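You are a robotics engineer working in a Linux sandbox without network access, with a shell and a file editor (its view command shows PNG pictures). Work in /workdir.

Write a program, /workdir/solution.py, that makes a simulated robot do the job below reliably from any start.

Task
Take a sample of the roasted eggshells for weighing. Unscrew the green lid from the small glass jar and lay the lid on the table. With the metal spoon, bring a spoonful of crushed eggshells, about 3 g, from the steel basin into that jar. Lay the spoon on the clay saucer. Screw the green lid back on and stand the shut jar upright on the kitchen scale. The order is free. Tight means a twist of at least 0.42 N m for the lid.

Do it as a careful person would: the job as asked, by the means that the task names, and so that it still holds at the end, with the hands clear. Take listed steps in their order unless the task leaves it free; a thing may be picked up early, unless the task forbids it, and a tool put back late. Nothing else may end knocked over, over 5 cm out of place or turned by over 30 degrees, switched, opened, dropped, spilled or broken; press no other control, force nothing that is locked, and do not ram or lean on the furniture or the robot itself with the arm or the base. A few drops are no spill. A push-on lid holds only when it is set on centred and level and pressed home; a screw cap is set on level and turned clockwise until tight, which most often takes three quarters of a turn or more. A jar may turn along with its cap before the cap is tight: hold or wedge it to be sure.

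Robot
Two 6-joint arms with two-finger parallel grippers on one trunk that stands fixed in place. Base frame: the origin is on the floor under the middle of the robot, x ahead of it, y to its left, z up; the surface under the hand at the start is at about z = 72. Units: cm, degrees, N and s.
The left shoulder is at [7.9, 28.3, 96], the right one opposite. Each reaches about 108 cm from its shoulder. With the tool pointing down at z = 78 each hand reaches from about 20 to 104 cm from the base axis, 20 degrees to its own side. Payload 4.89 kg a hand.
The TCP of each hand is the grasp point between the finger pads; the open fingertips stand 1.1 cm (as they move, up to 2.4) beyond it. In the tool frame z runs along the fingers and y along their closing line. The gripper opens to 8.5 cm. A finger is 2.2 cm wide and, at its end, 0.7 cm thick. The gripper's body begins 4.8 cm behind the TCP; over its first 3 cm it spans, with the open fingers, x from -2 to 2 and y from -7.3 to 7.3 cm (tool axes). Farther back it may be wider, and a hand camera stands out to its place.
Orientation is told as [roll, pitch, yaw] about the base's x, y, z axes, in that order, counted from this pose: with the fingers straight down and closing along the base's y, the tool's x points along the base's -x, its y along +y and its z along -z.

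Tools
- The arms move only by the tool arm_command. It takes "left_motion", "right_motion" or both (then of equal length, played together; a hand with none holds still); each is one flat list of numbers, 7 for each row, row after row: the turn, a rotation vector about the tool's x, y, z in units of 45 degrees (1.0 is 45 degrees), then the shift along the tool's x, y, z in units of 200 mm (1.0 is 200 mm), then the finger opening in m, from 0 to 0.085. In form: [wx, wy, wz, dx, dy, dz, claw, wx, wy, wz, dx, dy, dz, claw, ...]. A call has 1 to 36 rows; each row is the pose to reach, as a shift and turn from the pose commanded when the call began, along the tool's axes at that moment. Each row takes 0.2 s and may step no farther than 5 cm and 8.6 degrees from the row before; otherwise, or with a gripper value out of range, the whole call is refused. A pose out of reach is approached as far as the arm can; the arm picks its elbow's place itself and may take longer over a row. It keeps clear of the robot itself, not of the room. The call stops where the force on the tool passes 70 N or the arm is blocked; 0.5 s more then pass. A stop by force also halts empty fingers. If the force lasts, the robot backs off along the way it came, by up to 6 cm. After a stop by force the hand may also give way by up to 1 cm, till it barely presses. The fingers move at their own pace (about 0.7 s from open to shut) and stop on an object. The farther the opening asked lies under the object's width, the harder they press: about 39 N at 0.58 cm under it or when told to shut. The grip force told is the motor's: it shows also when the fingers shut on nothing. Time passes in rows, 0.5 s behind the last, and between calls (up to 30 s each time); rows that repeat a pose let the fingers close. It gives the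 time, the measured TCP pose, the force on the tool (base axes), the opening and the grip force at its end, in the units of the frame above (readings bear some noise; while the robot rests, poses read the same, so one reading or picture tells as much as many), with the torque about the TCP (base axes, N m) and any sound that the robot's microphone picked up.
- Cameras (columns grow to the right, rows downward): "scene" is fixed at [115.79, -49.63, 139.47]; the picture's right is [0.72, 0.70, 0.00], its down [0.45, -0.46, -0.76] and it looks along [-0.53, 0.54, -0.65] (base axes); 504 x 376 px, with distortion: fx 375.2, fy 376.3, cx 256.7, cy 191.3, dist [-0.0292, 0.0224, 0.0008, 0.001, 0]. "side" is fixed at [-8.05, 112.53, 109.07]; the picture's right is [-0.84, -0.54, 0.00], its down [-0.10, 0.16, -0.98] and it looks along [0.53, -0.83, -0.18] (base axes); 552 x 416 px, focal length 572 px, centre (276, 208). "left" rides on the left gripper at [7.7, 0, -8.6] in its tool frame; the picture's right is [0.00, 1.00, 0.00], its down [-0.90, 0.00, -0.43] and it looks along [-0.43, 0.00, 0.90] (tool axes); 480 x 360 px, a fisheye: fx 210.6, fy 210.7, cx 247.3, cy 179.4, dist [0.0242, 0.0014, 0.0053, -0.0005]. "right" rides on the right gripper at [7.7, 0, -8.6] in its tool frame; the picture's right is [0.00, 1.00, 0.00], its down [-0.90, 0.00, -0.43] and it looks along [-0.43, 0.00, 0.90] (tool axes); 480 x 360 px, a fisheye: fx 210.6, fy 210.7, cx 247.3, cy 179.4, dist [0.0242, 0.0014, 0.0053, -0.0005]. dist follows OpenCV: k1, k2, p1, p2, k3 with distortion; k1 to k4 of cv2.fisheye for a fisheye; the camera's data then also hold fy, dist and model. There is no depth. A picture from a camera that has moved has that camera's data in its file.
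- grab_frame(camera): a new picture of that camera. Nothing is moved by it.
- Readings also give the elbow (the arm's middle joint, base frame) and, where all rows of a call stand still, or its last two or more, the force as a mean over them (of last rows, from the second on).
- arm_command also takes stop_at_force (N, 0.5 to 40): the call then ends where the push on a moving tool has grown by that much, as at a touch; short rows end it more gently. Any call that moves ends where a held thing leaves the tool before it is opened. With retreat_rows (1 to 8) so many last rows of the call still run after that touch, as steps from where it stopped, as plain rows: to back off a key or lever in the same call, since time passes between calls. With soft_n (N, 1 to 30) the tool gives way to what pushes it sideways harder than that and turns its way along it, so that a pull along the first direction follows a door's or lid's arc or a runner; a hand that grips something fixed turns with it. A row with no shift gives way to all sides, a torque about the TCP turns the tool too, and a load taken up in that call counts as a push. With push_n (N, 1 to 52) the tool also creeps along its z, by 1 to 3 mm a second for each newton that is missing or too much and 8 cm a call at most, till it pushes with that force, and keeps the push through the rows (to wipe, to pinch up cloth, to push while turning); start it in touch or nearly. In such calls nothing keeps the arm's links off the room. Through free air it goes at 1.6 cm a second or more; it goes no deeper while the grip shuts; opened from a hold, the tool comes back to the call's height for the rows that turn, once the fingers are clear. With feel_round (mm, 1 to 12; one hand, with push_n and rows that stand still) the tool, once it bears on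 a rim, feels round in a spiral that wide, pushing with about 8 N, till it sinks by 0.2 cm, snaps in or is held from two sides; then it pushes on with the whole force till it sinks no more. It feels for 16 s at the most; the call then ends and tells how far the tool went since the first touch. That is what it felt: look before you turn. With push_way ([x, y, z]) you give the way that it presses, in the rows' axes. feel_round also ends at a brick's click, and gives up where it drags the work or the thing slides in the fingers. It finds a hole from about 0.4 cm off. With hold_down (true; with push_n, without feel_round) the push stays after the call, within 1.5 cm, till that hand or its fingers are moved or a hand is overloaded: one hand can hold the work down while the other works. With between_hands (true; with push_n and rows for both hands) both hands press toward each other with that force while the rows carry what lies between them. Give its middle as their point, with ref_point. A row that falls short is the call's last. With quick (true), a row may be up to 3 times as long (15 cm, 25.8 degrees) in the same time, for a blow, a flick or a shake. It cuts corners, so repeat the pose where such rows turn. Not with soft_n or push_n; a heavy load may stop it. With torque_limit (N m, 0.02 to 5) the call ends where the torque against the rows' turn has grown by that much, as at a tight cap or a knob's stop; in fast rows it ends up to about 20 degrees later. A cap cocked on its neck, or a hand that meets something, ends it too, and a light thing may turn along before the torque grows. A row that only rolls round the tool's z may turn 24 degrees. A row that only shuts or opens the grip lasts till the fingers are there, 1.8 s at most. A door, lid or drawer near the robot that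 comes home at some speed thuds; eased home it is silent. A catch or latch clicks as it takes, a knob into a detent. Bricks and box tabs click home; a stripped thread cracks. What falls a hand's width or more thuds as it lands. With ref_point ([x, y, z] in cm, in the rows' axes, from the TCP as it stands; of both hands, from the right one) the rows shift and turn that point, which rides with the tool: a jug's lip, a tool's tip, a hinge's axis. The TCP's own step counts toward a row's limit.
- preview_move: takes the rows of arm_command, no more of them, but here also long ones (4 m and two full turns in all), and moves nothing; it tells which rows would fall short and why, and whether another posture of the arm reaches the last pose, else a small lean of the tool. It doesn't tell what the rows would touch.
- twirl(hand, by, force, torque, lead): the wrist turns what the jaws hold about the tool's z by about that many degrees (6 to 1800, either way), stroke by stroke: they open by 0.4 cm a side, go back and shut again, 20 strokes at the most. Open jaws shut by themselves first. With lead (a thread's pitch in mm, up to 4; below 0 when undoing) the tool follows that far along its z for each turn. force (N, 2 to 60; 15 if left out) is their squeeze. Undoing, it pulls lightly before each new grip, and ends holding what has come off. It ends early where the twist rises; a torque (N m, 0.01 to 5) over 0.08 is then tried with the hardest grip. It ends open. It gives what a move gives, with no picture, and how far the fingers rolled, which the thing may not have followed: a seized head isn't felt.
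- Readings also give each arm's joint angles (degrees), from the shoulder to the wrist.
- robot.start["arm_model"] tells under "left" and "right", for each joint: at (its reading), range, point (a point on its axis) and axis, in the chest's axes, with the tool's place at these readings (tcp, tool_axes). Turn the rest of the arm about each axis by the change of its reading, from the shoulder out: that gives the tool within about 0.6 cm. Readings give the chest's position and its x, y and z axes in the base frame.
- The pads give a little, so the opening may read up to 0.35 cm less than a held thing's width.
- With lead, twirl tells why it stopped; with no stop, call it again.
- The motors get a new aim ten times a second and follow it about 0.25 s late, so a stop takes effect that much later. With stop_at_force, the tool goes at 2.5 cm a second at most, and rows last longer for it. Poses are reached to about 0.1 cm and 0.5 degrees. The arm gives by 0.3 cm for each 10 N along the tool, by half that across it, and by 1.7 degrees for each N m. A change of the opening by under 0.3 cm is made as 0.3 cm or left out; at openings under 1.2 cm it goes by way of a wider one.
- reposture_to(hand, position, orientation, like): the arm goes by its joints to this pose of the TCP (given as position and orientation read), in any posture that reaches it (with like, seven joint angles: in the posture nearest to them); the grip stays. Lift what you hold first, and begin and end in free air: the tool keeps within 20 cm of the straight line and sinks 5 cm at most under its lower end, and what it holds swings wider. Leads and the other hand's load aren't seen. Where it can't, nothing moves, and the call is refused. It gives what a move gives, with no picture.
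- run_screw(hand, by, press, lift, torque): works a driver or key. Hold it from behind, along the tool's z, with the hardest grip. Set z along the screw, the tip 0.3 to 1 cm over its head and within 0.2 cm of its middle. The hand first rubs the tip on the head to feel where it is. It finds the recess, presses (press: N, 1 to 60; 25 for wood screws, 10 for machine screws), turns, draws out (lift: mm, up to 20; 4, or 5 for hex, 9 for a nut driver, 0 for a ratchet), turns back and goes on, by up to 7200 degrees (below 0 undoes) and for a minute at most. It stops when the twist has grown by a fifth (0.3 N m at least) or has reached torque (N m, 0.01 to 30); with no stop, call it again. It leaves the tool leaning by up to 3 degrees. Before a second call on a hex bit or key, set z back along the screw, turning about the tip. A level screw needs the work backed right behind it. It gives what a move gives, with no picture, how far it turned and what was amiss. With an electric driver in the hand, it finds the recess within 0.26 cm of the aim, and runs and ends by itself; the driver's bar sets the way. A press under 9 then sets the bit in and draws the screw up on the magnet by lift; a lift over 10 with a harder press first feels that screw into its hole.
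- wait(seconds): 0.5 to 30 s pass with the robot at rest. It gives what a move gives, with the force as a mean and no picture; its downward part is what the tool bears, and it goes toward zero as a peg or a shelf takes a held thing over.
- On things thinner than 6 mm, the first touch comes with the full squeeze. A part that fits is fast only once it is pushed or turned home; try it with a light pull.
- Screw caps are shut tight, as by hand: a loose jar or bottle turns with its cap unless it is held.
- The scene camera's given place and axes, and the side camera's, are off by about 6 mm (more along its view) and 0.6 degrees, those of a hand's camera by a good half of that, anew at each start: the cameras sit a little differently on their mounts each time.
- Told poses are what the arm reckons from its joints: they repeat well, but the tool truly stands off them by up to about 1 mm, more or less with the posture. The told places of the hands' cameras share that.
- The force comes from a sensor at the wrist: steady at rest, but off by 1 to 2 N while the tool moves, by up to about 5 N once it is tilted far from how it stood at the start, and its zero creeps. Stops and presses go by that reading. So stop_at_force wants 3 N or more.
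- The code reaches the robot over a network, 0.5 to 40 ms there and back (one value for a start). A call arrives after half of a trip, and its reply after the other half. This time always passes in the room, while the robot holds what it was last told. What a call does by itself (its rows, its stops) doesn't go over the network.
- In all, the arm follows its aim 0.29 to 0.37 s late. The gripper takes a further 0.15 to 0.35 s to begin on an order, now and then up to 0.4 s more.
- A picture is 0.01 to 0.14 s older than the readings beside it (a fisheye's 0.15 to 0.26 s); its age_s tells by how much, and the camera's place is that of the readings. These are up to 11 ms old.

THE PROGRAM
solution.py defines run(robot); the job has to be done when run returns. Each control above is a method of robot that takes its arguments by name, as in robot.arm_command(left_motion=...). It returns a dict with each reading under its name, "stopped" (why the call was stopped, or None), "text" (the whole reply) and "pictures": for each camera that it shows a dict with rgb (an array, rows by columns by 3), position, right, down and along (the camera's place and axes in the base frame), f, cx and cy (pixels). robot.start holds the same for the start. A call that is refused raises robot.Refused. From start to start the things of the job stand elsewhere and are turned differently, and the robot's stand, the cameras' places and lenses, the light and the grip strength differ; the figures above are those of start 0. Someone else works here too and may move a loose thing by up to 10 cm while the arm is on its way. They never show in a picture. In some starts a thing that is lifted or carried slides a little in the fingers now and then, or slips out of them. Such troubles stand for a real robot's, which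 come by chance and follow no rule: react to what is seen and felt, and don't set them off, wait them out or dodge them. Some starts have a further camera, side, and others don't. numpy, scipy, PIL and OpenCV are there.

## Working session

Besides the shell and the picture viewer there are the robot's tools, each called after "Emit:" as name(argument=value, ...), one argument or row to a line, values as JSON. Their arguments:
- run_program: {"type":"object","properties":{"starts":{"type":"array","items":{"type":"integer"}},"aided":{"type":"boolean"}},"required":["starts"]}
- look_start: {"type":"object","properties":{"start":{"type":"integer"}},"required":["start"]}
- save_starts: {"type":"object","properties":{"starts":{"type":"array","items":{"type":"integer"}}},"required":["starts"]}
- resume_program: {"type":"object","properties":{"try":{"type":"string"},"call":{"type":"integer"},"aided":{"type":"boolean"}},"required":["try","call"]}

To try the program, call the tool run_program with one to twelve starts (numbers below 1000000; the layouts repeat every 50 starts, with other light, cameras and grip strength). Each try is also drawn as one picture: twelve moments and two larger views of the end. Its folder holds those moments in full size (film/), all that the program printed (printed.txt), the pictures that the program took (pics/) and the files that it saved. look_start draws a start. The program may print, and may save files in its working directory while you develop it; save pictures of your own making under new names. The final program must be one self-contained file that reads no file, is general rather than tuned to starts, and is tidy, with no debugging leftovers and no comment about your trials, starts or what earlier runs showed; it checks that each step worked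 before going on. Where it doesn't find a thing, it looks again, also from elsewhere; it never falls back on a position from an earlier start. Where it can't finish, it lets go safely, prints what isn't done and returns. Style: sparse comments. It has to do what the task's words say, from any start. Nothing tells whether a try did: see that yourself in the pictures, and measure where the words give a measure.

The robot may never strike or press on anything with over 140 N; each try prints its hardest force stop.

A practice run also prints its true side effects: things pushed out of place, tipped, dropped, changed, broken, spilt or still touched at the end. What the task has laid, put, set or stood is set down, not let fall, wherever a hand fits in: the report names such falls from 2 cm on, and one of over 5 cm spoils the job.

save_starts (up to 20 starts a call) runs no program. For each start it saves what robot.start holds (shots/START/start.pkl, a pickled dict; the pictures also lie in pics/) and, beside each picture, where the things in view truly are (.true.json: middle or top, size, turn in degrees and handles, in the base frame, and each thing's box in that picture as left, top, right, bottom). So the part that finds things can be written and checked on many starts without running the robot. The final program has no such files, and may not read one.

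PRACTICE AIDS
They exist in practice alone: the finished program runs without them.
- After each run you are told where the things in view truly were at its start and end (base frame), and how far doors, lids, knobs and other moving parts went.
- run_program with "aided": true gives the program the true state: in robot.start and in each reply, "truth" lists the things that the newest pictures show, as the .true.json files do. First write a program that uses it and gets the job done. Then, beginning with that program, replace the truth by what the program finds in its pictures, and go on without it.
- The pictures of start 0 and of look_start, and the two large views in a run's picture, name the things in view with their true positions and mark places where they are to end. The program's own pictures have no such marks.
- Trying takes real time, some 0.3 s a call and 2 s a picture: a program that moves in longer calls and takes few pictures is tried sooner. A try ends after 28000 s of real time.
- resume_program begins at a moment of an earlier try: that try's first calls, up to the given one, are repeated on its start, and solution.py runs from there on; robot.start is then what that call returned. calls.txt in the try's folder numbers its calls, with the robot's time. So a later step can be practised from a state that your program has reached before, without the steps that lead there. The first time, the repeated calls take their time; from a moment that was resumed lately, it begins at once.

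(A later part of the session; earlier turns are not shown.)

Emit:
run_program(
  starts=[3,25,28,31,34,17,8,15,5,21,13,24],
  aided=true,
)

```text
start 3: the program ran to its end; ended at 536 s after 366 calls; force stops 0; side effects: none; picture: runs/014_start3/film.png
truly, at the start (base frame, cm): sample jar middle [45.2, -4.1, 77.4], turned -110.0 degrees; spoon middle [46.8, 43.8, 72.9], turned 45.0 degrees; steel basin middle [80.0, 30.0, 77.3], turned -90.0 degrees; plant saucer middle [38.5, -22.4, 73.4], turned -107.0 degrees; kitchen scale pan top [73.3, -26.5, 73.8], turned -88.0 degrees; big vinegar bottle middle [83.1, 59.3, 91.3], turned -46.0 degrees; kitchen scale tare button middle [63.1, -32.3, 73.9], slid to -0.0 (shut 0.0, open 0.2); kitchen scale middle [71.5, -26.5, 72.9], turned -88.0 degrees; lid middle [96.5, -30.0, 88.4], turned -105.0 degrees; funnel middle [92.1, 33.6, 84.3], turned -115.0 degrees; hand scoop middle [71.5, -43.5, 74.1], turned -4.0 degrees; small batch jar middle [96.5, -30.0, 80.4], turned -105.0 degrees; measuring jug middle [70.0, -60.0, 79.2], turned -110.0 degrees; blue canister cap middle [80.8, 7.6, 90.7], turned -87.0 degrees; plastic canister middle [81.2, 0.0, 81.9], turned -87.0 degrees; wooden spoon middle [95.0, -42.0, 72.8], turned 0.0 degrees
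truly, at the end (base frame, cm): sample jar middle [58.5, 17.8, 77.4], turned -106.0 degrees; spoon middle [51.1, 40.8, 72.9], turned 75.0 degrees; steel basin middle [80.0, 30.0, 77.3], turned -90.0 degrees; plant saucer middle [38.5, -22.4, 73.4], turned -107.0 degrees; kitchen scale pan top [73.3, -26.5, 73.8], turned -88.0 degrees; kitchen scale tare button middle [63.1, -32.3, 73.9], slid to -0.0 (shut 0.0, open 0.2); kitchen scale middle [71.5, -26.5, 72.9], turned -88.0 degrees; hand scoop middle [71.5, -43.5, 74.1], turned -4.0 degrees; lid middle [43.1, 13.6, 72.7], turned -170.0 degrees; plastic canister middle [81.2, 0.0, 81.9], turned -87.0 degrees; lid middle [96.5, -30.0, 88.4], turned -105.0 degrees; blue canister cap middle [80.8, 7.6, 90.7], turned -87.0 degrees; small batch jar middle [96.5, -30.0, 80.4], turned -105.0 degrees; measuring jug middle [70.0, -60.0, 79.2], turned -110.0 degrees; wooden spoon middle [95.0, -42.0, 72.8], turned 0.0 degrees
truly, parts that move: kitchen scale tare button slides from 0 (shut) to 2 (open) mm: -0 at the start, -0 to -0 on the way, -0 at the end
2.85, 13.42, 73.8] [0.1, 0.0, -30.1] F [0.0, 0.3, 0.8] Tz 0.01 w 8.51 0.0
341 shut_jar>set_lid_on t 495.1 l [42.85, 13.42, 73.82] [0.1, 0.0, -30.0] F [-0.3, 0.4, 0.9] Tz 0.02 w 7.17 39.0
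342 shut_jar>set_lid_on t 498.1 l [58.51, 17.77, 85.18] [0.1, -0.2, -44.8] F [-0.6, 0.3, 0.7] Tz 0.03 w 7.17 39.7
344 shut_jar>set_lid_on t 503.1 l [58.49, 17.81, 83.78] [0.1, -0.1, -44.8] F [0.4, 0.4, 0.2] Tz 0.01 w 7.17 39.8 !! ["stopped in row 17 (left hand): the force on the tool changed by as much as was asked; the commanded pose now lies on the row's line, as far along as the tool got"]
345 set_lid_on>lift_lid t 504.4 l [58.52, 17.78, 84.16] [0.2, -0.2, -44.8] F [-0.6, 0.1, 0.5] Tz 0.01 w 7.17 40.1
347 set_lid_on>lift_lid t 506.4 l [58.48, 17.81, 84.56] [0.1, -0.1, -44.8] F [-0.7, 0.0, 0.5] Tz 0.03 w 7.17 38.9
349 set_lid_on>lift_lid t 508.7 l [58.51, 17.79, 85.58] [0.1, -0.2, -44.8] F [-0.7, 0.5, 0.2] Tz 0.0 w 7.17 39.7
Trying to screw the lid on: the lid has not gone over the neck.
351 free_hands>lay_lid t 513.1 l [43.07, 13.64, 75.31] [0.1, 0.0, 14.9] F [-0.6, 0.2, 0.2] Tz 0.03 w 7.08 37.7
352 free_hands>lay_lid t 515.2 l [43.08, 13.63, 73.79] [0.1, 0.0, 15.1] F [-0.7, 0.1, 0.9] Tz 0.03 w 7.08 37.4 !! ["stopped in row 8 (left hand): the force on the tool changed by as much as was asked; the commanded pose now lies on the row's line, as far along as the tool got"]
353 free_hands>lay_lid t 516.6 l [43.09, 13.63, 73.79] [0.1, 0.0, 15.1] F [-0.9, 0.4, 0.7] Tz 0.02 w 8.48 0.0
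354 free_hands t 518.2 l [43.02, 13.64, 88.08] [0.1, 0.0, 15.1] F [-0.8, 0.5, 0.3] Tz 0.0 w 8.48 0.1
355 free_hands t 519.1 l [43.04, 13.63, 88.06] [0.1, 0.1, 15.1] F [-0.4, 0.6, 0.6] Tz 0.0 w 8.48 0.0
356  t 520.1 l [42.99, 13.61, 94.16] [0.1, 0.0, 15.1] F [-0.7, 0.3, 0.0] Tz 0.02 w 8.48 0.0
357 let_go_of_jar t 521.2 r [58.48, 16.47, 77.27] [0.4, -59.9, 89.7] F [1.6, -0.8, -0.5] Tz 0.13 w 8.51 0.1
358 let_go_of_jar t 523.0 r [58.52, 13.01, 77.27] [0.4, -59.9, 89.8] F [2.5, -0.8, -0.9] Tz 0.26 w 8.51 0.0
359 let_go_of_jar t 524.0 r [58.5, 12.97, 81.82] [0.4, -59.8, 89.7] F [1.7, -0.8, -1.2] Tz 0.15 w 8.51 0.0
360 let_go_of_jar t 525.5 r [58.54, 5.03, 93.81] [0.4, -59.9, 89.7] F [2.0, -1.1, -0.6] Tz 0.19 w 8.51 0.0
Not done: screw the lid on; stand the jar on the scale; lay the spoon on the saucer.
361  t 529.3 l [50.05, 20.04, 100.04] [0.0, 0.1, -90.2] F [-0.8, 0.0, 0.2] Tz 0.02 w 8.48 0.0
363  PIC
364  t 534.6 r [64.18, -25.94, 91.82] [-0.1, 0.2, 0.2] F [0.3, 0.0, 1.0] Tz 0.0 w 8.51 0.0
366  PIC

start 25: the program ran to its end; ended at 553 s after 377 calls; force stops 0; side effects: none; picture: runs/014_start25/film.png
truly, at the start (base frame, cm): sample jar middle [37.0, -4.8, 77.4], turned 137.0 degrees; spoon middle [37.6, 37.1, 72.9], turned -142.0 degrees; steel basin middle [80.0, 30.0, 77.3], turned -90.0 degrees; plant saucer middle [56.2, -6.4, 73.4], turned -160.0 degrees; kitchen scale pan top [73.3, -26.5, 73.8], turned -88.0 degrees; funnel middle [92.1, 33.6, 84.3], turned -115.0 degrees; kitchen scale tare button middle [63.1, -32.3, 73.9], slid to -0.0 (shut 0.0, open 0.2); white bottle cap middle [83.1, 59.3, 109.9], turned -46.0 degrees; lid middle [37.0, -4.8, 82.4], turned 137.0 degrees; blue canister cap middle [80.8, 7.6, 90.7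], turned -87.0 degrees; big vinegar bottle middle [83.1, 59.3, 91.3], turned -46.0 degrees; kitchen scale middle [71.5, -26.5, 72.9], turned -88.0 degrees; plastic canister middle [81.2, 0.0, 81.9], turned -87.0 degrees; hand scoop middle [71.5, -43.5, 74.1], turned -4.0 degrees; lid middle [96.5, -30.0, 88.4], turned -105.0 degrees
truly, at the end (base frame, cm): sample jar middle [54.8, 24.2, 77.4], turned 136.0 degrees; spoon middle [50.2, 44.8, 72.9], turned 75.0 degrees; steel basin middle [80.0, 30.0, 77.3], turned -90.0 degrees; plant saucer middle [56.2, -6.4, 73.4], turned -160.0 degrees; kitchen scale pan top [73.3, -26.5, 73.8], turned -88.0 degrees; kitchen scale tare button middle [63.1, -32.3, 73.9], slid to -0.0 (shut 0.0, open 0.2); kitchen scale middle [71.5, -26.5, 72.9], turned -88.0 degrees; hand scoop middle [71.5, -43.5, 74.1], turned -4.0 degrees; lid middle [39.3, 20.0, 72.7], turned 12.0 degrees; plastic canister middle [81.2, 0.0, 81.9], turned -87.0 degrees; lid middle [96.5, -30.0, 88.4], turned -105.0 degrees; blue canister cap middle [80.8, 7.6, 90.7], turned -87.0 degrees; small batch jar middle [96.5, -30.0, 80.4], turned -105.0 degrees; measuring jug middle [70.0, -60.0, 79.2], turned -110.0 degrees; wooden spoon middle [95.0, -42.0, 72.8], turned 0.0 degrees
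truly, parts that move: kitchen scale tare button slides from 0 (shut) to 2 (open) mm: -0 at the start, -0 to -0 on the way, -0 at the end
78] [0.0, -0.1, -30.1] F [-1.0, -0.2, 0.8] Tz 0.0 w 8.53 0.1
352 shut_jar>set_lid_on t 512.8 l [39.32, 19.89, 73.78] [0.0, -0.1, -30.0] F [-0.6, 0.2, 0.7] Tz 0.0 w 7.08 30.7
353 shut_jar>set_lid_on t 515.8 l [54.78, 24.11, 85.12] [0.2, 0.1, -44.8] F [-0.9, 1.2, -0.2] Tz 0.01 w 7.08 31.1
355 shut_jar>set_lid_on t 520.7 l [54.78, 24.18, 83.72] [0.2, 0.1, -44.8] F [-0.7, 1.0, 0.2] Tz -0.03 w 7.08 30.9 !! ["stopped in row 17 (left hand): the force on the tool changed by as much as was asked; the commanded pose now lies on the row's line, as far along as the tool got"]
356 set_lid_on>lift_lid t 522.0 l [54.75, 24.11, 84.17] [0.2, 0.0, -44.8] F [-0.6, 0.6, -0.8] Tz -0.03 w 7.08 30.6
358 set_lid_on>lift_lid t 524.0 l [54.72, 24.13, 84.53] [0.2, 0.1, -44.8] F [-0.9, 0.6, -0.6] Tz 0.01 w 7.08 30.9
360 set_lid_on>lift_lid t 526.2 l [54.73, 24.13, 85.64] [0.2, 0.1, -44.8] F [-0.8, 0.8, -0.3] Tz -0.03 w 7.08 30.7
Trying to screw the lid on: the lid has not gone over the neck.
362 free_hands>lay_lid t 530.5 l [39.31, 20.0, 75.33] [0.1, 0.0, 14.9] F [-0.5, -0.1, 0.4] Tz 0.0 w 7.08 31.0
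363 free_hands>lay_lid t 532.7 l [39.32, 19.98, 73.76] [0.1, 0.0, 14.9] F [-0.8, 0.2, 0.9] Tz -0.01 w 7.08 30.8 !! ["stopped in row 8 (left hand): the force on the tool changed by as much as was asked; the commanded pose now lies on the row's line, as far along as the tool got"]
364 free_hands>lay_lid t 533.9 l [39.32, 19.99, 73.76] [0.1, 0.0, 14.9] F [-1.1, 0.3, 0.6] Tz 0.0 w 8.53 0.2
365 free_hands t 535.5 l [39.24, 19.98, 88.15] [0.0, 0.0, 14.9] F [-0.4, 0.9, 0.1] Tz 0.01 w 8.53 0.0
366 free_hands t 536.4 l [39.26, 19.98, 88.15] [0.1, 0.0, 14.9] F [-0.5, 0.9, -0.1] Tz -0.01 w 8.53 0.2
367  t 537.4 l [39.24, 19.98, 94.08] [0.0, 0.0, 14.9] F [-0.3, 0.4, 0.2] Tz -0.01 w 8.53 0.0
368 let_go_of_jar t 538.6 r [54.81, 23.05, 77.26] [0.0, -59.7, 90.3] F [0.0, 1.0, 1.4] Tz 0.01 w 8.53 0.0
369 let_go_of_jar t 540.5 r [54.87, 19.57, 77.32] [-0.1, -59.7, 90.3] F [0.2, 1.2, 1.1] Tz 0.04 w 8.53 0.0
370 let_go_of_jar t 541.5 r [54.81, 19.57, 81.81] [0.0, -59.7, 90.2] F [-0.4, 1.4, 0.4] Tz -0.03 w 8.53 0.0
371 let_go_of_jar t 543.0 r [54.85, 11.65, 93.82] [0.0, -59.8, 90.2] F [-0.4, 0.9, 0.4] Tz -0.06 w 8.53 0.0
Not done: screw the lid on; stand the jar on the scale; lay the spoon on the saucer.
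372  t 546.8 l [49.98, 19.96, 100.05] [-0.2, 0.1, -89.8] F [-0.1, 0.3, -0.7] Tz -0.01 w 8.53 0.0
374  PIC
375  t 552.1 r [63.68, -27.06, 92.04] [-0.4, -0.1, 0.1] F [0.0, -0.5, 0.2] Tz 0.01 w 8.53 0.0
377  PIC

start 28: the program ran to its end; ended at 584 s after 386 calls; force stops 0; side effects: none; picture: runs/014_start28/film.png
truly, at the start (base frame, cm): sample jar middle [42.5, 4.0, 77.4], turned -78.0 degrees; spoon middle [47.6, 30.4, 72.9], turned -92.0 degrees; steel basin middle [75.0, 30.0, 77.3], turned -90.0 degrees; plant saucer middle [44.2, -33.9, 73.4], turned -107.0 degrees; kitchen scale pan top [68.3, -26.5, 73.8], turned -88.0 degrees; blue canister cap middle [75.8, 7.6, 90.7], turned -87.0 degrees; lid middle [42.5, 4.0, 82.4], turned -78.0 degrees; kitchen scale tare button middle [58.1, -32.3, 73.9], slid to -0.0 (shut 0.0, open 0.2); funnel middle [87.1, 33.6, 84.3], turned -115.0 degrees; plastic canister middle [76.2, 0.0, 81.9], turned -87.0 degrees; kitchen scale middle [66.5, -26.5, 72.9], turned -88.0 degrees; hand scoop middle [66.5, -43.5, 74.1], turned -4.0 degrees; big vinegar bottle middle [78.1, 59.3, 91.3], turned -46.0 degrees; lid middle [91.5, -30.0, 88.4], turned -105.0 degrees
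truly, at the end (base frame, cm): sample jar middle [53.1, 16.9, 77.4], turned -76.0 degrees; spoon middle [45.7, 40.6, 72.9], turned 75.0 degrees; steel basin middle [75.0, 30.0, 77.3], turned -90.0 degrees; plant saucer middle [44.2, -33.9, 73.4], turned -107.0 degrees; kitchen scale pan top [68.3, -26.5, 73.8], turned -88.0 degrees; kitchen scale tare button middle [58.1, -32.3, 73.9], slid to -0.0 (shut 0.0, open 0.2); kitchen scale middle [66.5, -26.5, 72.9], turned -88.0 degrees; hand scoop middle [66.5, -43.5, 74.1], turned -4.0 degrees; blue canister cap middle [75.8, 7.6, 90.7], turned -87.0 degrees; lid middle [37.7, 12.8, 72.7], turned -165.0 degrees; plastic canister middle [76.2, 0.0, 81.9], turned -87.0 degrees; lid middle [91.5, -30.0, 88.4], turned -105.0 degrees; small batch jar middle [91.5, -30.0, 80.4], turned -105.0 degrees; measuring jug middle [65.0, -60.0, 79.2], turned -110.0 degrees; wooden spoon middle [90.0, -42.0, 72.8], turned 0.0 degrees; funnel middle [86.8, 33.5, 83.9], turned -108.0 degrees
truly, parts that move: kitchen scale tare button slides from 0 (shut) to 2 (open) mm: -0 at the start, -0 to -0 on the way, -0 at the end
4, 12.65, 73.83] [0.1, 0.1, -29.8] F [-0.6, -0.2, 1.3] Tz -0.01 w 8.5 0.1
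361 shut_jar>set_lid_on t 541.7 l [37.75, 12.65, 73.84] [0.1, 0.1, -29.9] F [-0.5, -0.2, 1.0] Tz -0.01 w 7.17 36.1
362 shut_jar>set_lid_on t 544.8 l [53.08, 16.93, 85.2] [0.2, 0.2, -45.0] F [-1.1, -0.1, 1.0] Tz 0.0 w 7.03 31.1
364 shut_jar>set_lid_on t 551.0 l [53.09, 16.93, 83.15] [0.1, 0.1, -45.0] F [-0.5, -0.2, 1.7] Tz 0.0 w 7.03 30.9 !! ["stopped in row 22 (left hand): the force on the tool changed by as much as was asked; the commanded pose now lies on the row's line, as far along as the tool got"]
365 set_lid_on>lift_lid t 552.3 l [53.13, 16.92, 83.56] [0.2, 0.2, -45.0] F [-1.2, -0.1, 0.8] Tz -0.01 w 7.03 31.1
367 set_lid_on>lift_lid t 554.5 l [53.1, 16.94, 83.88] [0.2, 0.2, -45.0] F [-1.0, -0.2, 0.6] Tz 0.0 w 7.03 31.2
369 set_lid_on>lift_lid t 557.0 l [53.1, 16.92, 85.61] [0.2, 0.2, -45.0] F [-0.4, -0.1, 0.4] Tz -0.02 w 7.03 31.0
Trying to screw the lid on: the lid has not gone over the neck.
371 free_hands>lay_lid t 561.3 l [37.64, 12.72, 75.28] [0.1, 0.0, 14.8] F [-0.9, -0.9, 0.9] Tz -0.01 w 7.03 31.4
372 free_hands>lay_lid t 563.5 l [37.69, 12.69, 73.65] [0.0, 0.0, 14.8] F [-1.1, -0.1, 1.7] Tz 0.0 w 7.03 31.2 !! ["stopped in row 9 (left hand): the force on the tool changed by as much as was asked; the commanded pose now lies on the row's line, as far along as the tool got"]
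373 free_hands>lay_lid t 564.8 l [37.69, 12.69, 73.65] [0.1, -0.1, 14.8] F [-1.1, 0.2, 1.5] Tz 0.0 w 8.5 0.1
374 free_hands t 566.5 l [37.6, 12.78, 88.06] [0.0, -0.1, 14.8] F [-0.6, 0.3, 0.4] Tz -0.01 w 8.5 0.1
375 free_hands t 567.4 l [37.6, 12.77, 88.15] [0.1, 0.0, 14.8] F [-0.6, 0.5, 0.6] Tz -0.03 w 8.5 0.0
376  t 568.5 l [37.62, 12.79, 94.1] [0.0, -0.1, 14.8] F [-1.6, -0.2, 0.2] Tz -0.01 w 8.5 0.1
377 let_go_of_jar t 569.6 r [53.03, 15.81, 77.12] [0.3, -59.7, 90.0] F [-0.6, 1.6, 1.3] Tz -0.12 w 8.5 0.1
378 let_go_of_jar t 571.5 r [53.07, 12.35, 77.12] [0.3, -59.7, 89.9] F [-0.7, 1.7, 1.1] Tz -0.14 w 8.5 0.0
379 let_go_of_jar t 572.7 r [53.08, 12.34, 81.59] [0.3, -59.7, 89.9] F [-0.6, 1.5, 1.2] Tz -0.12 w 8.5 0.1
380 let_go_of_jar t 574.2 r [53.05, 4.36, 93.64] [0.3, -59.7, 89.9] F [-0.9, 1.4, 1.3] Tz -0.14 w 8.5 0.1
Not done: screw the lid on; stand the jar on the scale; lay the spoon on the saucer.
381  t 578.1 l [50.0, 19.97, 100.03] [-0.1, -0.1, -89.9] F [-0.6, -0.5, 0.6] Tz -0.01 w 8.5 0.0
383  PIC
384  t 583.4 r [58.9, -26.54, 91.84] [-0.4, 0.2, 0.3] F [0.5, 0.1, 0.7] Tz 0.0 w 8.5 0.2
386  PIC

start 31: the program ran to its end; ended at 566 s after 396 calls; force stops 0; side effects: none; picture: runs/014_start31/film.png
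truly, at the start (base frame, cm): sample jar middle [57.3, -4.7, 77.4], turned -13.0 degrees; spoon middle [40.0, 41.4, 72.9], turned 7.0 degrees; steel basin middle [80.0, 30.0, 77.3], turned -90.0 degrees; plant saucer middle [37.4, -24.5, 73.4], turned -8.0 degrees; kitchen scale pan top [73.3, -26.5, 73.8], turned -88.0 degrees; blue canister cap middle [80.8, 7.6, 90.7], turned -87.0 degrees; lid middle [57.3, -4.7, 82.4], turned -13.0 degrees; kitchen scale tare button middle [63.1, -32.3, 73.9], slid to -0.0 (shut 0.0, open 0.2); kitchen scale middle [71.5, -26.5, 72.9], turned -88.0 degrees; funnel middle [92.1, 33.6, 84.3], turned -115.0 degrees; hand scoop middle [71.5, -43.5, 74.1], turned -4.0 degrees; plastic canister middle [81.2, 0.0, 81.9], turned -87.0 degrees; white bottle cap middle [83.1, 59.3, 109.9], turned -46.0 degrees; lid middle [96.5, -30.0, 88.4], turned -105.0 degrees; big vinegar bottle middle [83.1, 59.3, 91.3], turned -46.0 degrees; measuring jug middle [70.0, -60.0, 79.2], turned -110.0 degrees
truly, at the end (base frame, cm): sample jar middle [57.8, 17.5, 77.4], turned -9.0 degrees; spoon middle [50.9, 40.8, 72.9], turned 75.0 degrees; steel basin middle [80.0, 30.0, 77.3], turned -90.0 degrees; plant saucer middle [37.4, -24.5, 73.4], turned -8.0 degrees; kitchen scale pan top [73.3, -26.5, 73.8], turned -88.0 degrees; kitchen scale tare button middle [63.1, -32.3, 73.9], slid to -0.0 (shut 0.0, open 0.2); kitchen scale middle [71.5, -26.5, 72.9], turned -88.0 degrees; hand scoop middle [71.5, -43.5, 74.1], turned -4.0 degrees; lid middle [42.4, 13.3, 72.7], turned -86.0 degrees; plastic canister middle [81.2, 0.0, 81.9], turned -87.0 degrees; lid middle [96.5, -30.0, 88.4], turned -105.0 degrees; blue canister cap middle [80.8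, 7.6, 90.7], turned -87.0 degrees; small batch jar middle [96.5, -30.0, 80.4], turned -105.0 degrees; measuring jug middle [70.0, -60.0, 79.2], turned -110.0 degrees; wooden spoon middle [95.0, -42.0, 72.8], turned 0.0 degrees
truly, parts that move: kitchen scale tare button slides from 0 (shut) to 2 (open) mm: -0 at the start, -0 to -0 on the way, -0 at the end
9] F [-0.8, -0.1, -0.7] Tz -0.01 w 8.51 0.0
371 shut_jar>set_lid_on t 526.5 l [42.07, 13.24, 73.84] [0.1, -0.4, -29.8] F [-0.4, 0.3, -1.0] Tz -0.02 w 7.03 29.3
372 shut_jar>set_lid_on t 529.5 l [57.74, 17.56, 85.23] [0.1, -0.2, -45.0] F [-0.9, 0.4, -1.5] Tz -0.02 w 7.03 29.6
374 shut_jar>set_lid_on t 534.6 l [57.78, 17.49, 83.8] [0.1, -0.2, -45.0] F [-0.6, 0.2, 0.0] Tz -0.02 w 7.03 30.1 !! ["stopped in row 18 (left hand): the force on the tool changed by as much as was asked; the commanded pose now lies on the row's line, as far along as the tool got"]
375 set_lid_on>lift_lid t 535.8 l [57.78, 17.5, 84.2] [0.1, -0.2, -45.0] F [-0.3, 0.7, -1.0] Tz -0.04 w 7.03 30.0
377 set_lid_on>lift_lid t 537.8 l [57.79, 17.47, 84.59] [0.1, -0.2, -45.0] F [-0.4, 1.0, -1.2] Tz -0.03 w 7.03 29.2
379 set_lid_on>lift_lid t 540.0 l [57.78, 17.48, 85.55] [0.1, -0.2, -45.0] F [-0.3, 0.1, -1.2] Tz -0.06 w 7.03 29.4
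Trying to screw the lid on: the lid has not gone over the neck.
381 free_hands>lay_lid t 544.2 l [42.34, 13.3, 75.29] [-0.1, 0.1, 14.9] F [-0.6, 0.8, -0.3] Tz -0.03 w 7.03 29.6
382 free_hands>lay_lid t 546.3 l [42.36, 13.32, 73.86] [0.0, 0.1, 14.9] F [-0.8, 0.7, 0.3] Tz -0.02 w 7.03 29.5 !! ["stopped in row 8 (left hand): the force on the tool changed by as much as was asked; the commanded pose now lies on the row's line, as far along as the tool got"]
383 free_hands>lay_lid t 547.5 l [42.36, 13.32, 73.86] [0.0, 0.1, 14.9] F [-0.5, 0.8, -0.8] Tz -0.03 w 8.51 0.1
384 free_hands t 549.1 l [42.31, 13.35, 88.15] [-0.1, 0.1, 14.9] F [-0.6, 0.8, -0.2] Tz -0.05 w 8.51 0.2
385 free_hands t 549.9 l [42.32, 13.34, 88.12] [0.0, 0.1, 14.9] F [-0.2, 0.4, -0.4] Tz -0.05 w 8.51 0.0
386  t 550.9 l [42.26, 13.36, 94.12] [-0.1, 0.1, 14.9] F [-0.3, 0.1, -0.8] Tz -0.04 w 8.51 0.0
387 let_go_of_jar t 551.9 r [57.81, 15.96, 77.29] [-0.2, -60.0, 90.4] F [2.3, 2.3, -2.1] Tz 0.3 w 8.51 0.0
388 let_go_of_jar t 553.6 r [57.86, 12.49, 77.28] [-0.1, -60.1, 90.4] F [2.2, 2.0, -2.1] Tz 0.3 w 8.51 0.0
389 let_go_of_jar t 554.6 r [57.82, 12.46, 81.72] [-0.1, -60.0, 90.3] F [2.2, 2.1, -2.5] Tz 0.28 w 8.51 0.0
390 let_go_of_jar t 556.0 r [57.86, 4.45, 93.71] [-0.2, -60.1, 90.4] F [2.1, 2.4, -2.4] Tz 0.28 w 8.51 0.1
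Not done: screw the lid on; stand the jar on the scale; lay the spoon on the saucer.
391  t 559.8 l [49.97, 20.06, 100.03] [-0.1, 0.0, -89.8] F [-0.8, 0.1, -0.7] Tz -0.02 w 8.51 0.1
393  PIC
394  t 565.1 r [63.2, -26.15, 91.77] [0.0, -0.1, 0.1] F [-0.2, 0.3, -0.3] Tz 0.04 w 8.51 0.0
396  PIC

start 34: the program ran to its end; ended at 115 s after 109 calls; force stops 0; side effects: none; picture: runs/014_start34/film.png
truly, at the start (base frame, cm): sample jar middle [44.5, -1.5, 77.4], turned 141.0 degrees; spoon middle [28.7, 26.5, 72.9], turned -80.0 degrees; steel basin middle [75.0, 35.0, 77.3], turned -90.0 degrees; plant saucer middle [33.4, -22.7, 73.4], turned 152.0 degrees; kitchen scale pan top [68.3, -21.5, 73.8], turned -88.0 degrees; blue canister cap middle [75.8, 12.6, 90.7], turned -87.0 degrees; funnel middle [87.1, 38.6, 84.3], turned -115.0 degrees; lid middle [44.5, -1.5, 82.4], turned 141.0 degrees; kitchen scale tare button middle [58.1, -27.3, 73.9], slid to -0.0 (shut 0.0, open 0.2); kitchen scale middle [66.5, -21.5, 72.9], turned -88.0 degrees; plastic canister middle [76.2, 5.0, 81.9], turned -87.0 degrees; hand scoop middle [66.5, -38.5, 74.1], turned -4.0 degrees; lid middle [91.5, -25.0, 88.4], turned -105.0 degrees; white bottle cap middle [78.1, 64.3, 109.9], turned -46.0 degrees; big vinegar bottle middle [78.1, 64.3, 91.3], turned -46.0 degrees; small batch jar middle [91.5, -25.0, 80.4], turned -105.0 degrees
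truly, at the end (base frame, cm): sample jar middle [44.5, -1.5, 77.4], turned 141.0 degrees; spoon middle [28.7, 26.5, 72.9], turned -80.0 degrees; steel basin middle [75.0, 35.0, 77.3], turned -90.0 degrees; plant saucer middle [33.4, -22.7, 73.4], turned 152.0 degrees; kitchen scale pan top [68.3, -21.5, 73.8], turned -88.0 degrees; kitchen scale tare button middle [58.1, -27.3, 73.9], slid to -0.0 (shut 0.0, open 0.2); kitchen scale middle [66.5, -21.5, 72.9], turned -88.0 degrees; hand scoop middle [66.5, -38.5, 74.1], turned -4.0 degrees; lid middle [44.5, -1.5, 82.4], turned 141.0 degrees; blue canister cap middle [75.8, 12.6, 90.7], turned -87.0 degrees; plastic canister middle [76.2, 5.0, 81.9], turned -87.0 degrees; lid middle [91.5, -25.0, 88.4], turned -105.0 degrees; small batch jar middle [91.5, -25.0, 80.4], turned -105.0 degrees; measuring jug middle [65.0, -55.0, 79.2], turned -110.0 degrees; wooden spoon middle [90.0, -37.0, 72.8], turned 0.0 degrees; funnel middle [87.1, 38.6, 84.3], turned -115.0 degrees
truly, parts that move: kitchen scale tare button slides from 0 (shut) to 2 (open) mm: -0 at the start, -0 to -0 on the way, -0 at the end
he arm would meet the other arm; short by 3.6 cm and 4.0 degrees; no clear posture reaches th
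Trying to make room beside the basin: the spoon is out of reach.
86 free_hands t 87.2 l [47.96, 67.95, 101.98] [-0.1, -0.1, 0.0] F [-0.3, 0.4, 0.0] Tz 0.01 w 8.53 0.0
88 free_hands t 89.1 r [48.05, -67.99, 101.95] [0.1, 0.1, 0.1] F [0.1, 0.5, -0.1] Tz 0.02 w 8.53 0.1
89 free_hands t 90.0 r [48.05, -67.99, 101.95] [0.1, 0.1, 0.1] F [0.2, 0.3, 0.2] Tz 0.01 w 8.53 0.0
90 clear_work_place>hover_over_lid t 94.7 l [44.56, -1.68, 87.61] [0.0, -0.1, 0.0] F [0.0, -0.3, -0.3] Tz 0.0 w 8.53 0.1
92 clear_work_place>hover_over_lid PIC
    FIND lid [44.58 -1.63 83.1 ] yaw 0.0 score 0.52 z 83.12 TRUE [44.5 -1.5 82.4] yaw 141.0 tilt 0 ERR [ 0.08 -0.13]
93 clear_work_place>spoon_stance PREVIEW left hand would fall short: row 4, 5 (row 4: the arm would meet the robot's body; short by 1.8 cm and 5.0 degrees; another posture of the ar
94 take_spoon>spoon_stance PREVIEW left hand would fall short: row 5 (row 5: the arm would meet the robot's body; short by 7.6 cm and 0.0 degrees; no clear posture reaches the
95 take_spoon>spoon_stance PREVIEW left hand would fall short: row 5 (row 5: the arm would meet the robot's body; short by 7.6 cm and 0.0 degrees; no clear posture reaches the
96 clear_work_place>shift_spoon t 101.0 l [48.0, 68.03, 102.0] [-0.2, -0.1, 0.0] F [0.0, 0.0, -0.2] Tz -0.02 w 8.53 0.0
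97 take_spoon>spoon_stance PREVIEW right hand would fall short: row 8, 9 (row 8: the arm would meet the other arm; short by 3.0 cm and 2.0 degrees; no clear posture reaches th
98 take_spoon>spoon_stance PREVIEW right hand would fall short: row 8, 9 (row 8: the arm would meet the other arm; short by 3.6 cm and 4.0 degrees; no clear posture reaches th
Trying to make room beside the basin: the spoon is out of reach.
100 free_hands t 103.0 l [48.01, 68.0, 102.02] [-0.1, -0.1, 0.0] F [0.0, 0.1, -0.4] Tz -0.01 w 8.53 0.1
102 free_hands t 104.9 r [48.06, -67.98, 101.95] [0.1, 0.1, 0.1] F [-0.5, 0.7, 0.5] Tz 0.02 w 8.53 0.1
103 free_hands t 105.8 r [48.06, -67.98, 101.95] [0.1, 0.1, 0.1] F [-0.2, 0.7, 0.6] Tz 0.01 w 8.53 0.1
Not done: make room beside the basin; steady the jar; take the lid off; spoon the sample into the jar; screw the lid on; stand the jar on the scale; lay the spoon on the saucer.
104  t 109.4 l [49.95, 19.98, 100.03] [-0.2, 0.0, -89.9] F [-0.5, 0.3, 0.1] Tz 0.0 w 8.53 0.1
106  PIC
107  t 114.2 r [58.88, -21.48, 92.0] [0.1, 0.1, 0.1] F [0.2, 0.8, 0.6] Tz 0.01 w 8.53 0.1
109  PIC

start 17: the program ran to its end; ended at 615 s after 417 calls; force stops 0; side effects: none; picture: runs/014_start17/film.png
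truly, at the start (base frame, cm): sample jar middle [59.6, -2.5, 77.4], turned 97.0 degrees; spoon middle [43.1, 38.1, 72.9], turned 149.0 degrees; steel basin middle [80.0, 35.0, 77.3], turned -90.0 degrees; plant saucer middle [43.3, -41.0, 73.4], turned 41.0 degrees; kitchen scale pan top [73.3, -21.5, 73.8], turned -88.0 degrees; blue canister cap middle [80.8, 12.6, 90.7], turned -87.0 degrees; lid middle [59.6, -2.5, 82.4], turned 97.0 degrees; funnel middle [92.1, 38.6, 84.3], turned -115.0 degrees; plastic canister middle [81.2, 5.0, 81.9], turned -87.0 degrees; kitchen scale tare button middle [63.1, -27.3, 73.9], slid to -0.0 (shut 0.0, open 0.2); kitchen scale middle [71.5, -21.5, 72.9], turned -88.0 degrees; hand scoop middle [71.5, -38.5, 74.1], turned -4.0 degrees; lid middle [96.5, -25.0, 88.4], turned -105.0 degrees; big vinegar bottle middle [83.1, 64.3, 91.3], turned -46.0 degrees; small batch jar middle [96.5, -25.0, 80.4], turned -105.0 degrees; measuring jug middle [70.0, -55.0, 79.2], turned -110.0 degrees
truly, at the end (base frame, cm): sample jar middle [58.7, 22.7, 77.4], turned 105.0 degrees; spoon middle [51.2, 45.9, 72.9], turned 75.0 degrees; steel basin middle [80.0, 35.0, 77.3], turned -90.0 degrees; plant saucer middle [43.3, -41.0, 73.4], turned 41.0 degrees; kitchen scale pan top [73.3, -21.5, 73.8], turned -88.0 degrees; kitchen scale tare button middle [63.1, -27.3, 73.9], slid to -0.0 (shut 0.0, open 0.2); kitchen scale middle [71.5, -21.5, 72.9], turned -88.0 degrees; hand scoop middle [71.5, -38.5, 74.1], turned -4.0 degrees; lid middle [43.3, 18.5, 72.7], turned 6.0 degrees; plastic canister middle [81.2, 5.0, 81.9], turned -87.0 degrees; lid middle [96.5, -25.0, 88.4], turned -105.0 degrees; blue canister cap middle [80.8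, 12.6, 90.7], turned -87.0 degrees; small batch jar middle [96.5, -25.0, 80.4], turned -105.0 degrees; measuring jug middle [70.0, -55.0, 79.2], turned -110.0 degrees; wooden spoon middle [95.0, -37.0, 72.8], turned 0.0 degrees
truly, parts that move: kitchen scale tare button slides from 0 (shut) to 2 (open) mm: -0 at the start, -0 to -0 on the way, -0 at the end
-30.3] F [-0.6, 0.4, -0.9] Tz -0.01 w 8.53 0.1
392 shut_jar>set_lid_on t 574.6 l [43.07, 18.4, 73.85] [0.1, 0.0, -30.2] F [-0.4, 0.7, 2.2] Tz 0.02 w 7.15 36.4
393 shut_jar>set_lid_on t 577.7 l [58.7, 22.64, 85.21] [0.1, -0.4, -45.0] F [0.1, 0.5, -0.3] Tz 0.01 w 7.15 35.8
395 shut_jar>set_lid_on t 582.5 l [58.71, 22.67, 83.81] [0.1, -0.4, -45.0] F [-0.5, 1.1, 0.2] Tz -0.01 w 7.15 35.1 !! ["stopped in row 17 (left hand): the force on the tool changed by as much as was asked; the commanded pose now lies on the row's line, as far along as the tool got"]
396 set_lid_on>lift_lid t 583.8 l [58.77, 22.62, 84.21] [0.1, -0.4, -45.0] F [-0.3, 0.7, -0.4] Tz -0.01 w 7.15 35.7
398 set_lid_on>lift_lid t 585.9 l [58.75, 22.62, 84.6] [0.1, -0.4, -44.9] F [0.2, 0.5, -0.6] Tz -0.02 w 7.15 35.9
400 set_lid_on>lift_lid t 588.0 l [58.71, 22.65, 85.65] [0.0, -0.1, -44.9] F [-0.8, 0.4, -0.5] Tz -0.01 w 7.15 36.2
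Trying to screw the lid on: the lid has not gone over the neck.
402 free_hands>lay_lid t 592.3 l [43.31, 18.45, 75.31] [-0.1, -0.2, 14.8] F [-0.5, 0.8, 0.2] Tz 0.0 w 7.15 35.1
403 free_hands>lay_lid t 594.3 l [43.31, 18.46, 73.85] [0.0, -0.2, 14.7] F [0.2, 0.4, -0.1] Tz 0.0 w 7.15 35.9 !! ["stopped in row 7 (left hand): the force on the tool changed by as much as was asked; the commanded pose now lies on the row's line, as far along as the tool got"]
404 free_hands>lay_lid t 595.5 l [43.31, 18.46, 73.86] [0.0, -0.2, 14.7] F [0.0, 0.4, -0.5] Tz 0.01 w 8.53 0.2
405 free_hands t 597.2 l [43.24, 18.47, 88.11] [-0.1, -0.2, 14.7] F [-0.3, 0.0, -1.0] Tz -0.01 w 8.53 0.0
406 free_hands t 598.1 l [43.26, 18.46, 88.1] [0.0, -0.2, 14.7] F [-0.2, 0.0, -0.7] Tz -0.01 w 8.53 0.1
407  t 599.1 l [43.23, 18.46, 94.1] [-0.1, -0.2, 14.7] F [-0.1, -0.3, -0.7] Tz -0.02 w 8.53 0.0
408 let_go_of_jar t 600.2 r [58.67, 21.51, 77.7] [-0.1, -60.2, 90.2] F [-1.0, 0.3, 1.0] Tz -0.09 w 8.53 0.1
409 let_go_of_jar t 602.0 r [58.65, 18.0, 77.65] [-0.1, -60.2, 90.2] F [-0.4, 0.5, 0.2] Tz -0.02 w 8.53 0.1
410 let_go_of_jar t 603.1 r [58.66, 17.97, 82.14] [-0.1, -60.2, 90.1] F [-0.5, 0.4, 0.0] Tz -0.03 w 8.53 0.1
411 let_go_of_jar t 604.6 r [58.64, 9.93, 94.19] [-0.2, -60.2, 90.1] F [-1.4, 0.5, -0.3] Tz -0.14 w 8.53 0.0
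Not done: screw the lid on; stand the jar on the scale; lay the spoon on the saucer.
412  t 608.5 l [49.99, 19.96, 99.99] [0.1, -0.2, -89.9] F [-0.2, 0.5, -0.1] Tz -0.01 w 8.53 0.0
414  PIC
415  t 613.8 r [64.41, -21.21, 92.07] [0.2, -0.1, 0.1] F [-0.3, 0.1, 1.5] Tz 0.03 w 8.53 0.0
417  PIC

start 8: the program ran to its end; ended at 724 s after 463 calls; force stops 0; side effects: none; picture: runs/014_start8/film.png
truly, at the start (base frame, cm): sample jar middle [31.1, 6.3, 77.4], turned -130.0 degrees; spoon middle [41.3, 23.5, 72.9], turned 83.0 degrees; steel basin middle [75.0, 35.0, 77.3], turned -90.0 degrees; plant saucer middle [36.1, -33.1, 73.4], turned -133.0 degrees; kitchen scale pan top [68.3, -21.5, 73.8], turned -88.0 degrees; blue canister cap middle [75.8, 12.6, 90.7], turned -87.0 degrees; funnel middle [87.1, 38.6, 84.3], turned -115.0 degrees; kitchen scale tare button middle [58.1, -27.3, 73.9], slid to -0.0 (shut 0.0, open 0.2); kitchen scale middle [66.5, -21.5, 72.9], turned -88.0 degrees; plastic canister middle [76.2, 5.0, 81.9], turned -87.0 degrees; lid middle [31.1, 6.3, 82.4], turned -130.0 degrees; big vinegar bottle middle [78.1, 64.3, 91.3], turned -46.0 degrees; hand scoop middle [66.5, -38.5, 74.1], turned -4.0 degrees; white bottle cap middle [78.1, 64.3, 109.9], turned -46.0 degrees; lid middle [91.5, -25.0, 88.4], turned -105.0 degrees; small batch jar middle [91.5, -25.0, 80.4], turned -105.0 degrees
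truly, at the end (base frame, cm): sample jar middle [53.1, 22.2, 77.4], turned -132.0 degrees; spoon middle [45.2, 44.9, 72.9], turned 75.0 degrees; steel basin middle [75.0, 35.0, 77.3], turned -90.0 degrees; plant saucer middle [36.1, -33.1, 73.4], turned -133.0 degrees; kitchen scale pan top [68.3, -21.5, 73.8], turned -88.0 degrees; kitchen scale tare button middle [58.1, -27.3, 73.9], slid to -0.0 (shut 0.0, open 0.2); kitchen scale middle [66.5, -21.5, 72.9], turned -88.0 degrees; hand scoop middle [66.5, -38.5, 74.1], turned -4.0 degrees; blue canister cap middle [75.8, 12.6, 90.7], turned -87.0 degrees; lid middle [37.6, 18.1, 72.7], turned 149.0 degrees; plastic canister middle [76.2, 5.0, 81.9], turned -87.0 degrees; lid middle [91.5, -25.0, 88.4], turned -105.0 degrees; small batch jar middle [91.5, -25.0, 80.4], turned -105.0 degrees; measuring jug middle [65.0, -55.0, 79.2], turned -110.0 degrees; wooden spoon middle [90.0, -37.0, 72.8], turned 0.0 degrees; funnel middle [86.6, 38.5, 83.7], turned -104.0 degrees
truly, parts that move: kitchen scale tare button slides from 0 (shut) to 2 (open) mm: -0 at the start, -0 to -0 on the way, -0 at the end
, -0.1, -30.1] F [0.1, -0.2, 0.9] Tz 0.02 w 8.51 0.1
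438 shut_jar>set_lid_on t 682.9 l [37.58, 18.2, 73.85] [-0.1, -0.1, -30.1] F [-0.1, -0.2, 1.0] Tz 0.02 w 7.18 42.3
439 shut_jar>set_lid_on t 686.0 l [53.09, 22.32, 85.27] [0.1, -0.3, -44.8] F [0.5, -0.1, 0.2] Tz 0.02 w 7.18 42.5
441 shut_jar>set_lid_on t 690.9 l [53.05, 22.27, 83.82] [0.0, -0.2, -44.8] F [0.2, 0.6, 0.4] Tz 0.02 w 7.18 42.8 !! ["stopped in row 17 (left hand): the force on the tool changed by as much as was asked; the commanded pose now lies on the row's line, as far along as the tool got"]
442 set_lid_on>lift_lid t 692.2 l [53.07, 22.26, 84.23] [0.0, -0.3, -44.8] F [-0.1, 0.3, 0.5] Tz 0.02 w 7.18 42.5
444 set_lid_on>lift_lid t 694.3 l [53.06, 22.26, 84.59] [0.1, -0.3, -44.8] F [-0.4, 0.6, -0.3] Tz -0.02 w 7.18 42.9
446 set_lid_on>lift_lid t 696.4 l [53.05, 22.27, 85.6] [0.0, -0.3, -44.8] F [-0.2, 0.4, 0.1] Tz 0.01 w 7.18 42.4
Trying to screw the lid on: the lid has not gone over the neck.
448 free_hands>lay_lid t 700.7 l [37.65, 18.09, 75.32] [-0.2, 0.0, 14.8] F [0.1, 0.3, 0.0] Tz 0.02 w 7.1 40.0
449 free_hands>lay_lid t 702.8 l [37.62, 18.09, 73.78] [-0.2, 0.0, 14.8] F [0.0, 0.1, 2.2] Tz 0.01 w 7.1 40.6 !! ["stopped in row 8 (left hand): the force on the tool changed by as much as was asked; the commanded pose now lies on the row's line, as far along as the tool got"]
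450 free_hands>lay_lid t 704.3 l [37.62, 18.09, 73.78] [-0.2, 0.0, 14.8] F [0.0, 0.4, -0.3] Tz 0.02 w 8.47 0.1
451 free_hands t 706.0 l [37.55, 18.1, 88.12] [-0.2, 0.0, 14.8] F [0.4, 0.4, 0.6] Tz 0.0 w 8.47 0.1
452 free_hands t 707.0 l [37.59, 18.09, 88.13] [-0.2, 0.0, 14.8] F [0.2, 0.7, 0.3] Tz -0.01 w 8.47 0.1
453  t 708.0 l [37.6, 18.13, 94.12] [-0.2, 0.0, 14.8] F [0.2, 0.2, 0.0] Tz -0.03 w 8.47 0.2
454 let_go_of_jar t 709.4 r [53.07, 21.28, 77.23] [-0.2, -59.7, 90.3] F [-7.9, -2.4, -0.8] Tz -0.83 w 8.51 0.0
455 let_go_of_jar t 711.3 r [53.05, 17.79, 77.25] [-0.2, -59.7, 90.3] F [-7.9, -2.8, -1.3] Tz -0.81 w 8.51 0.1
456 let_go_of_jar t 712.4 r [53.05, 17.75, 81.75] [-0.2, -59.6, 90.3] F [-7.6, -2.0, -1.2] Tz -0.8 w 8.51 0.0
457 let_go_of_jar t 713.9 r [53.03, 9.84, 93.73] [-0.2, -59.7, 90.2] F [-7.9, -2.2, -1.3] Tz -0.84 w 8.51 0.0
Not done: screw the lid on; stand the jar on the scale; lay the spoon on the saucer.
458  t 717.8 l [49.99, 20.02, 99.99] [-0.1, -0.1, -90.0] F [-0.3, 0.4, 0.6] Tz 0.01 w 8.47 0.0
460  PIC
461  t 723.1 r [59.06, -21.58, 91.99] [-0.4, 0.1, 0.1] F [-1.7, -0.5, -1.1] Tz 0.02 w 8.51 0.1
463  PIC

start 15: the program ran to its end; ended at 623 s after 420 calls; force stops 0; side effects: none; picture: runs/014_start15/film.png
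truly, at the start (base frame, cm): sample jar middle [51.6, 21.5, 77.4], turned -82.0 degrees; spoon middle [44.8, 1.3, 72.9], turned -131.0 degrees; steel basin middle [80.0, 25.0, 77.3], turned -90.0 degrees; plant saucer middle [38.3, -21.6, 73.4], turned 44.0 degrees; kitchen scale pan top [73.3, -31.5, 73.8], turned -88.0 degrees; kitchen scale middle [71.5, -31.5, 72.9], turned -88.0 degrees; kitchen scale tare button middle [63.1, -37.3, 73.9], slid to -0.0 (shut 0.0, open 0.2); lid middle [51.6, 21.5, 82.4], turned -82.0 degrees; plastic canister middle [81.2, -5.0, 81.9], turned -87.0 degrees; lid middle [96.5, -35.0, 88.4], turned -105.0 degrees; hand scoop middle [71.5, -48.5, 74.1], turned -4.0 degrees; big vinegar bottle middle [83.1, 54.3, 91.3], turned -46.0 degrees; funnel middle [92.1, 28.6, 84.3], turned -115.0 degrees; blue canister cap middle [80.8, 2.6, 90.7], turned -87.0 degrees; small batch jar middle [96.5, -35.0, 80.4], turned -105.0 degrees; measuring jug middle [70.0, -65.0, 79.2], turned -110.0 degrees
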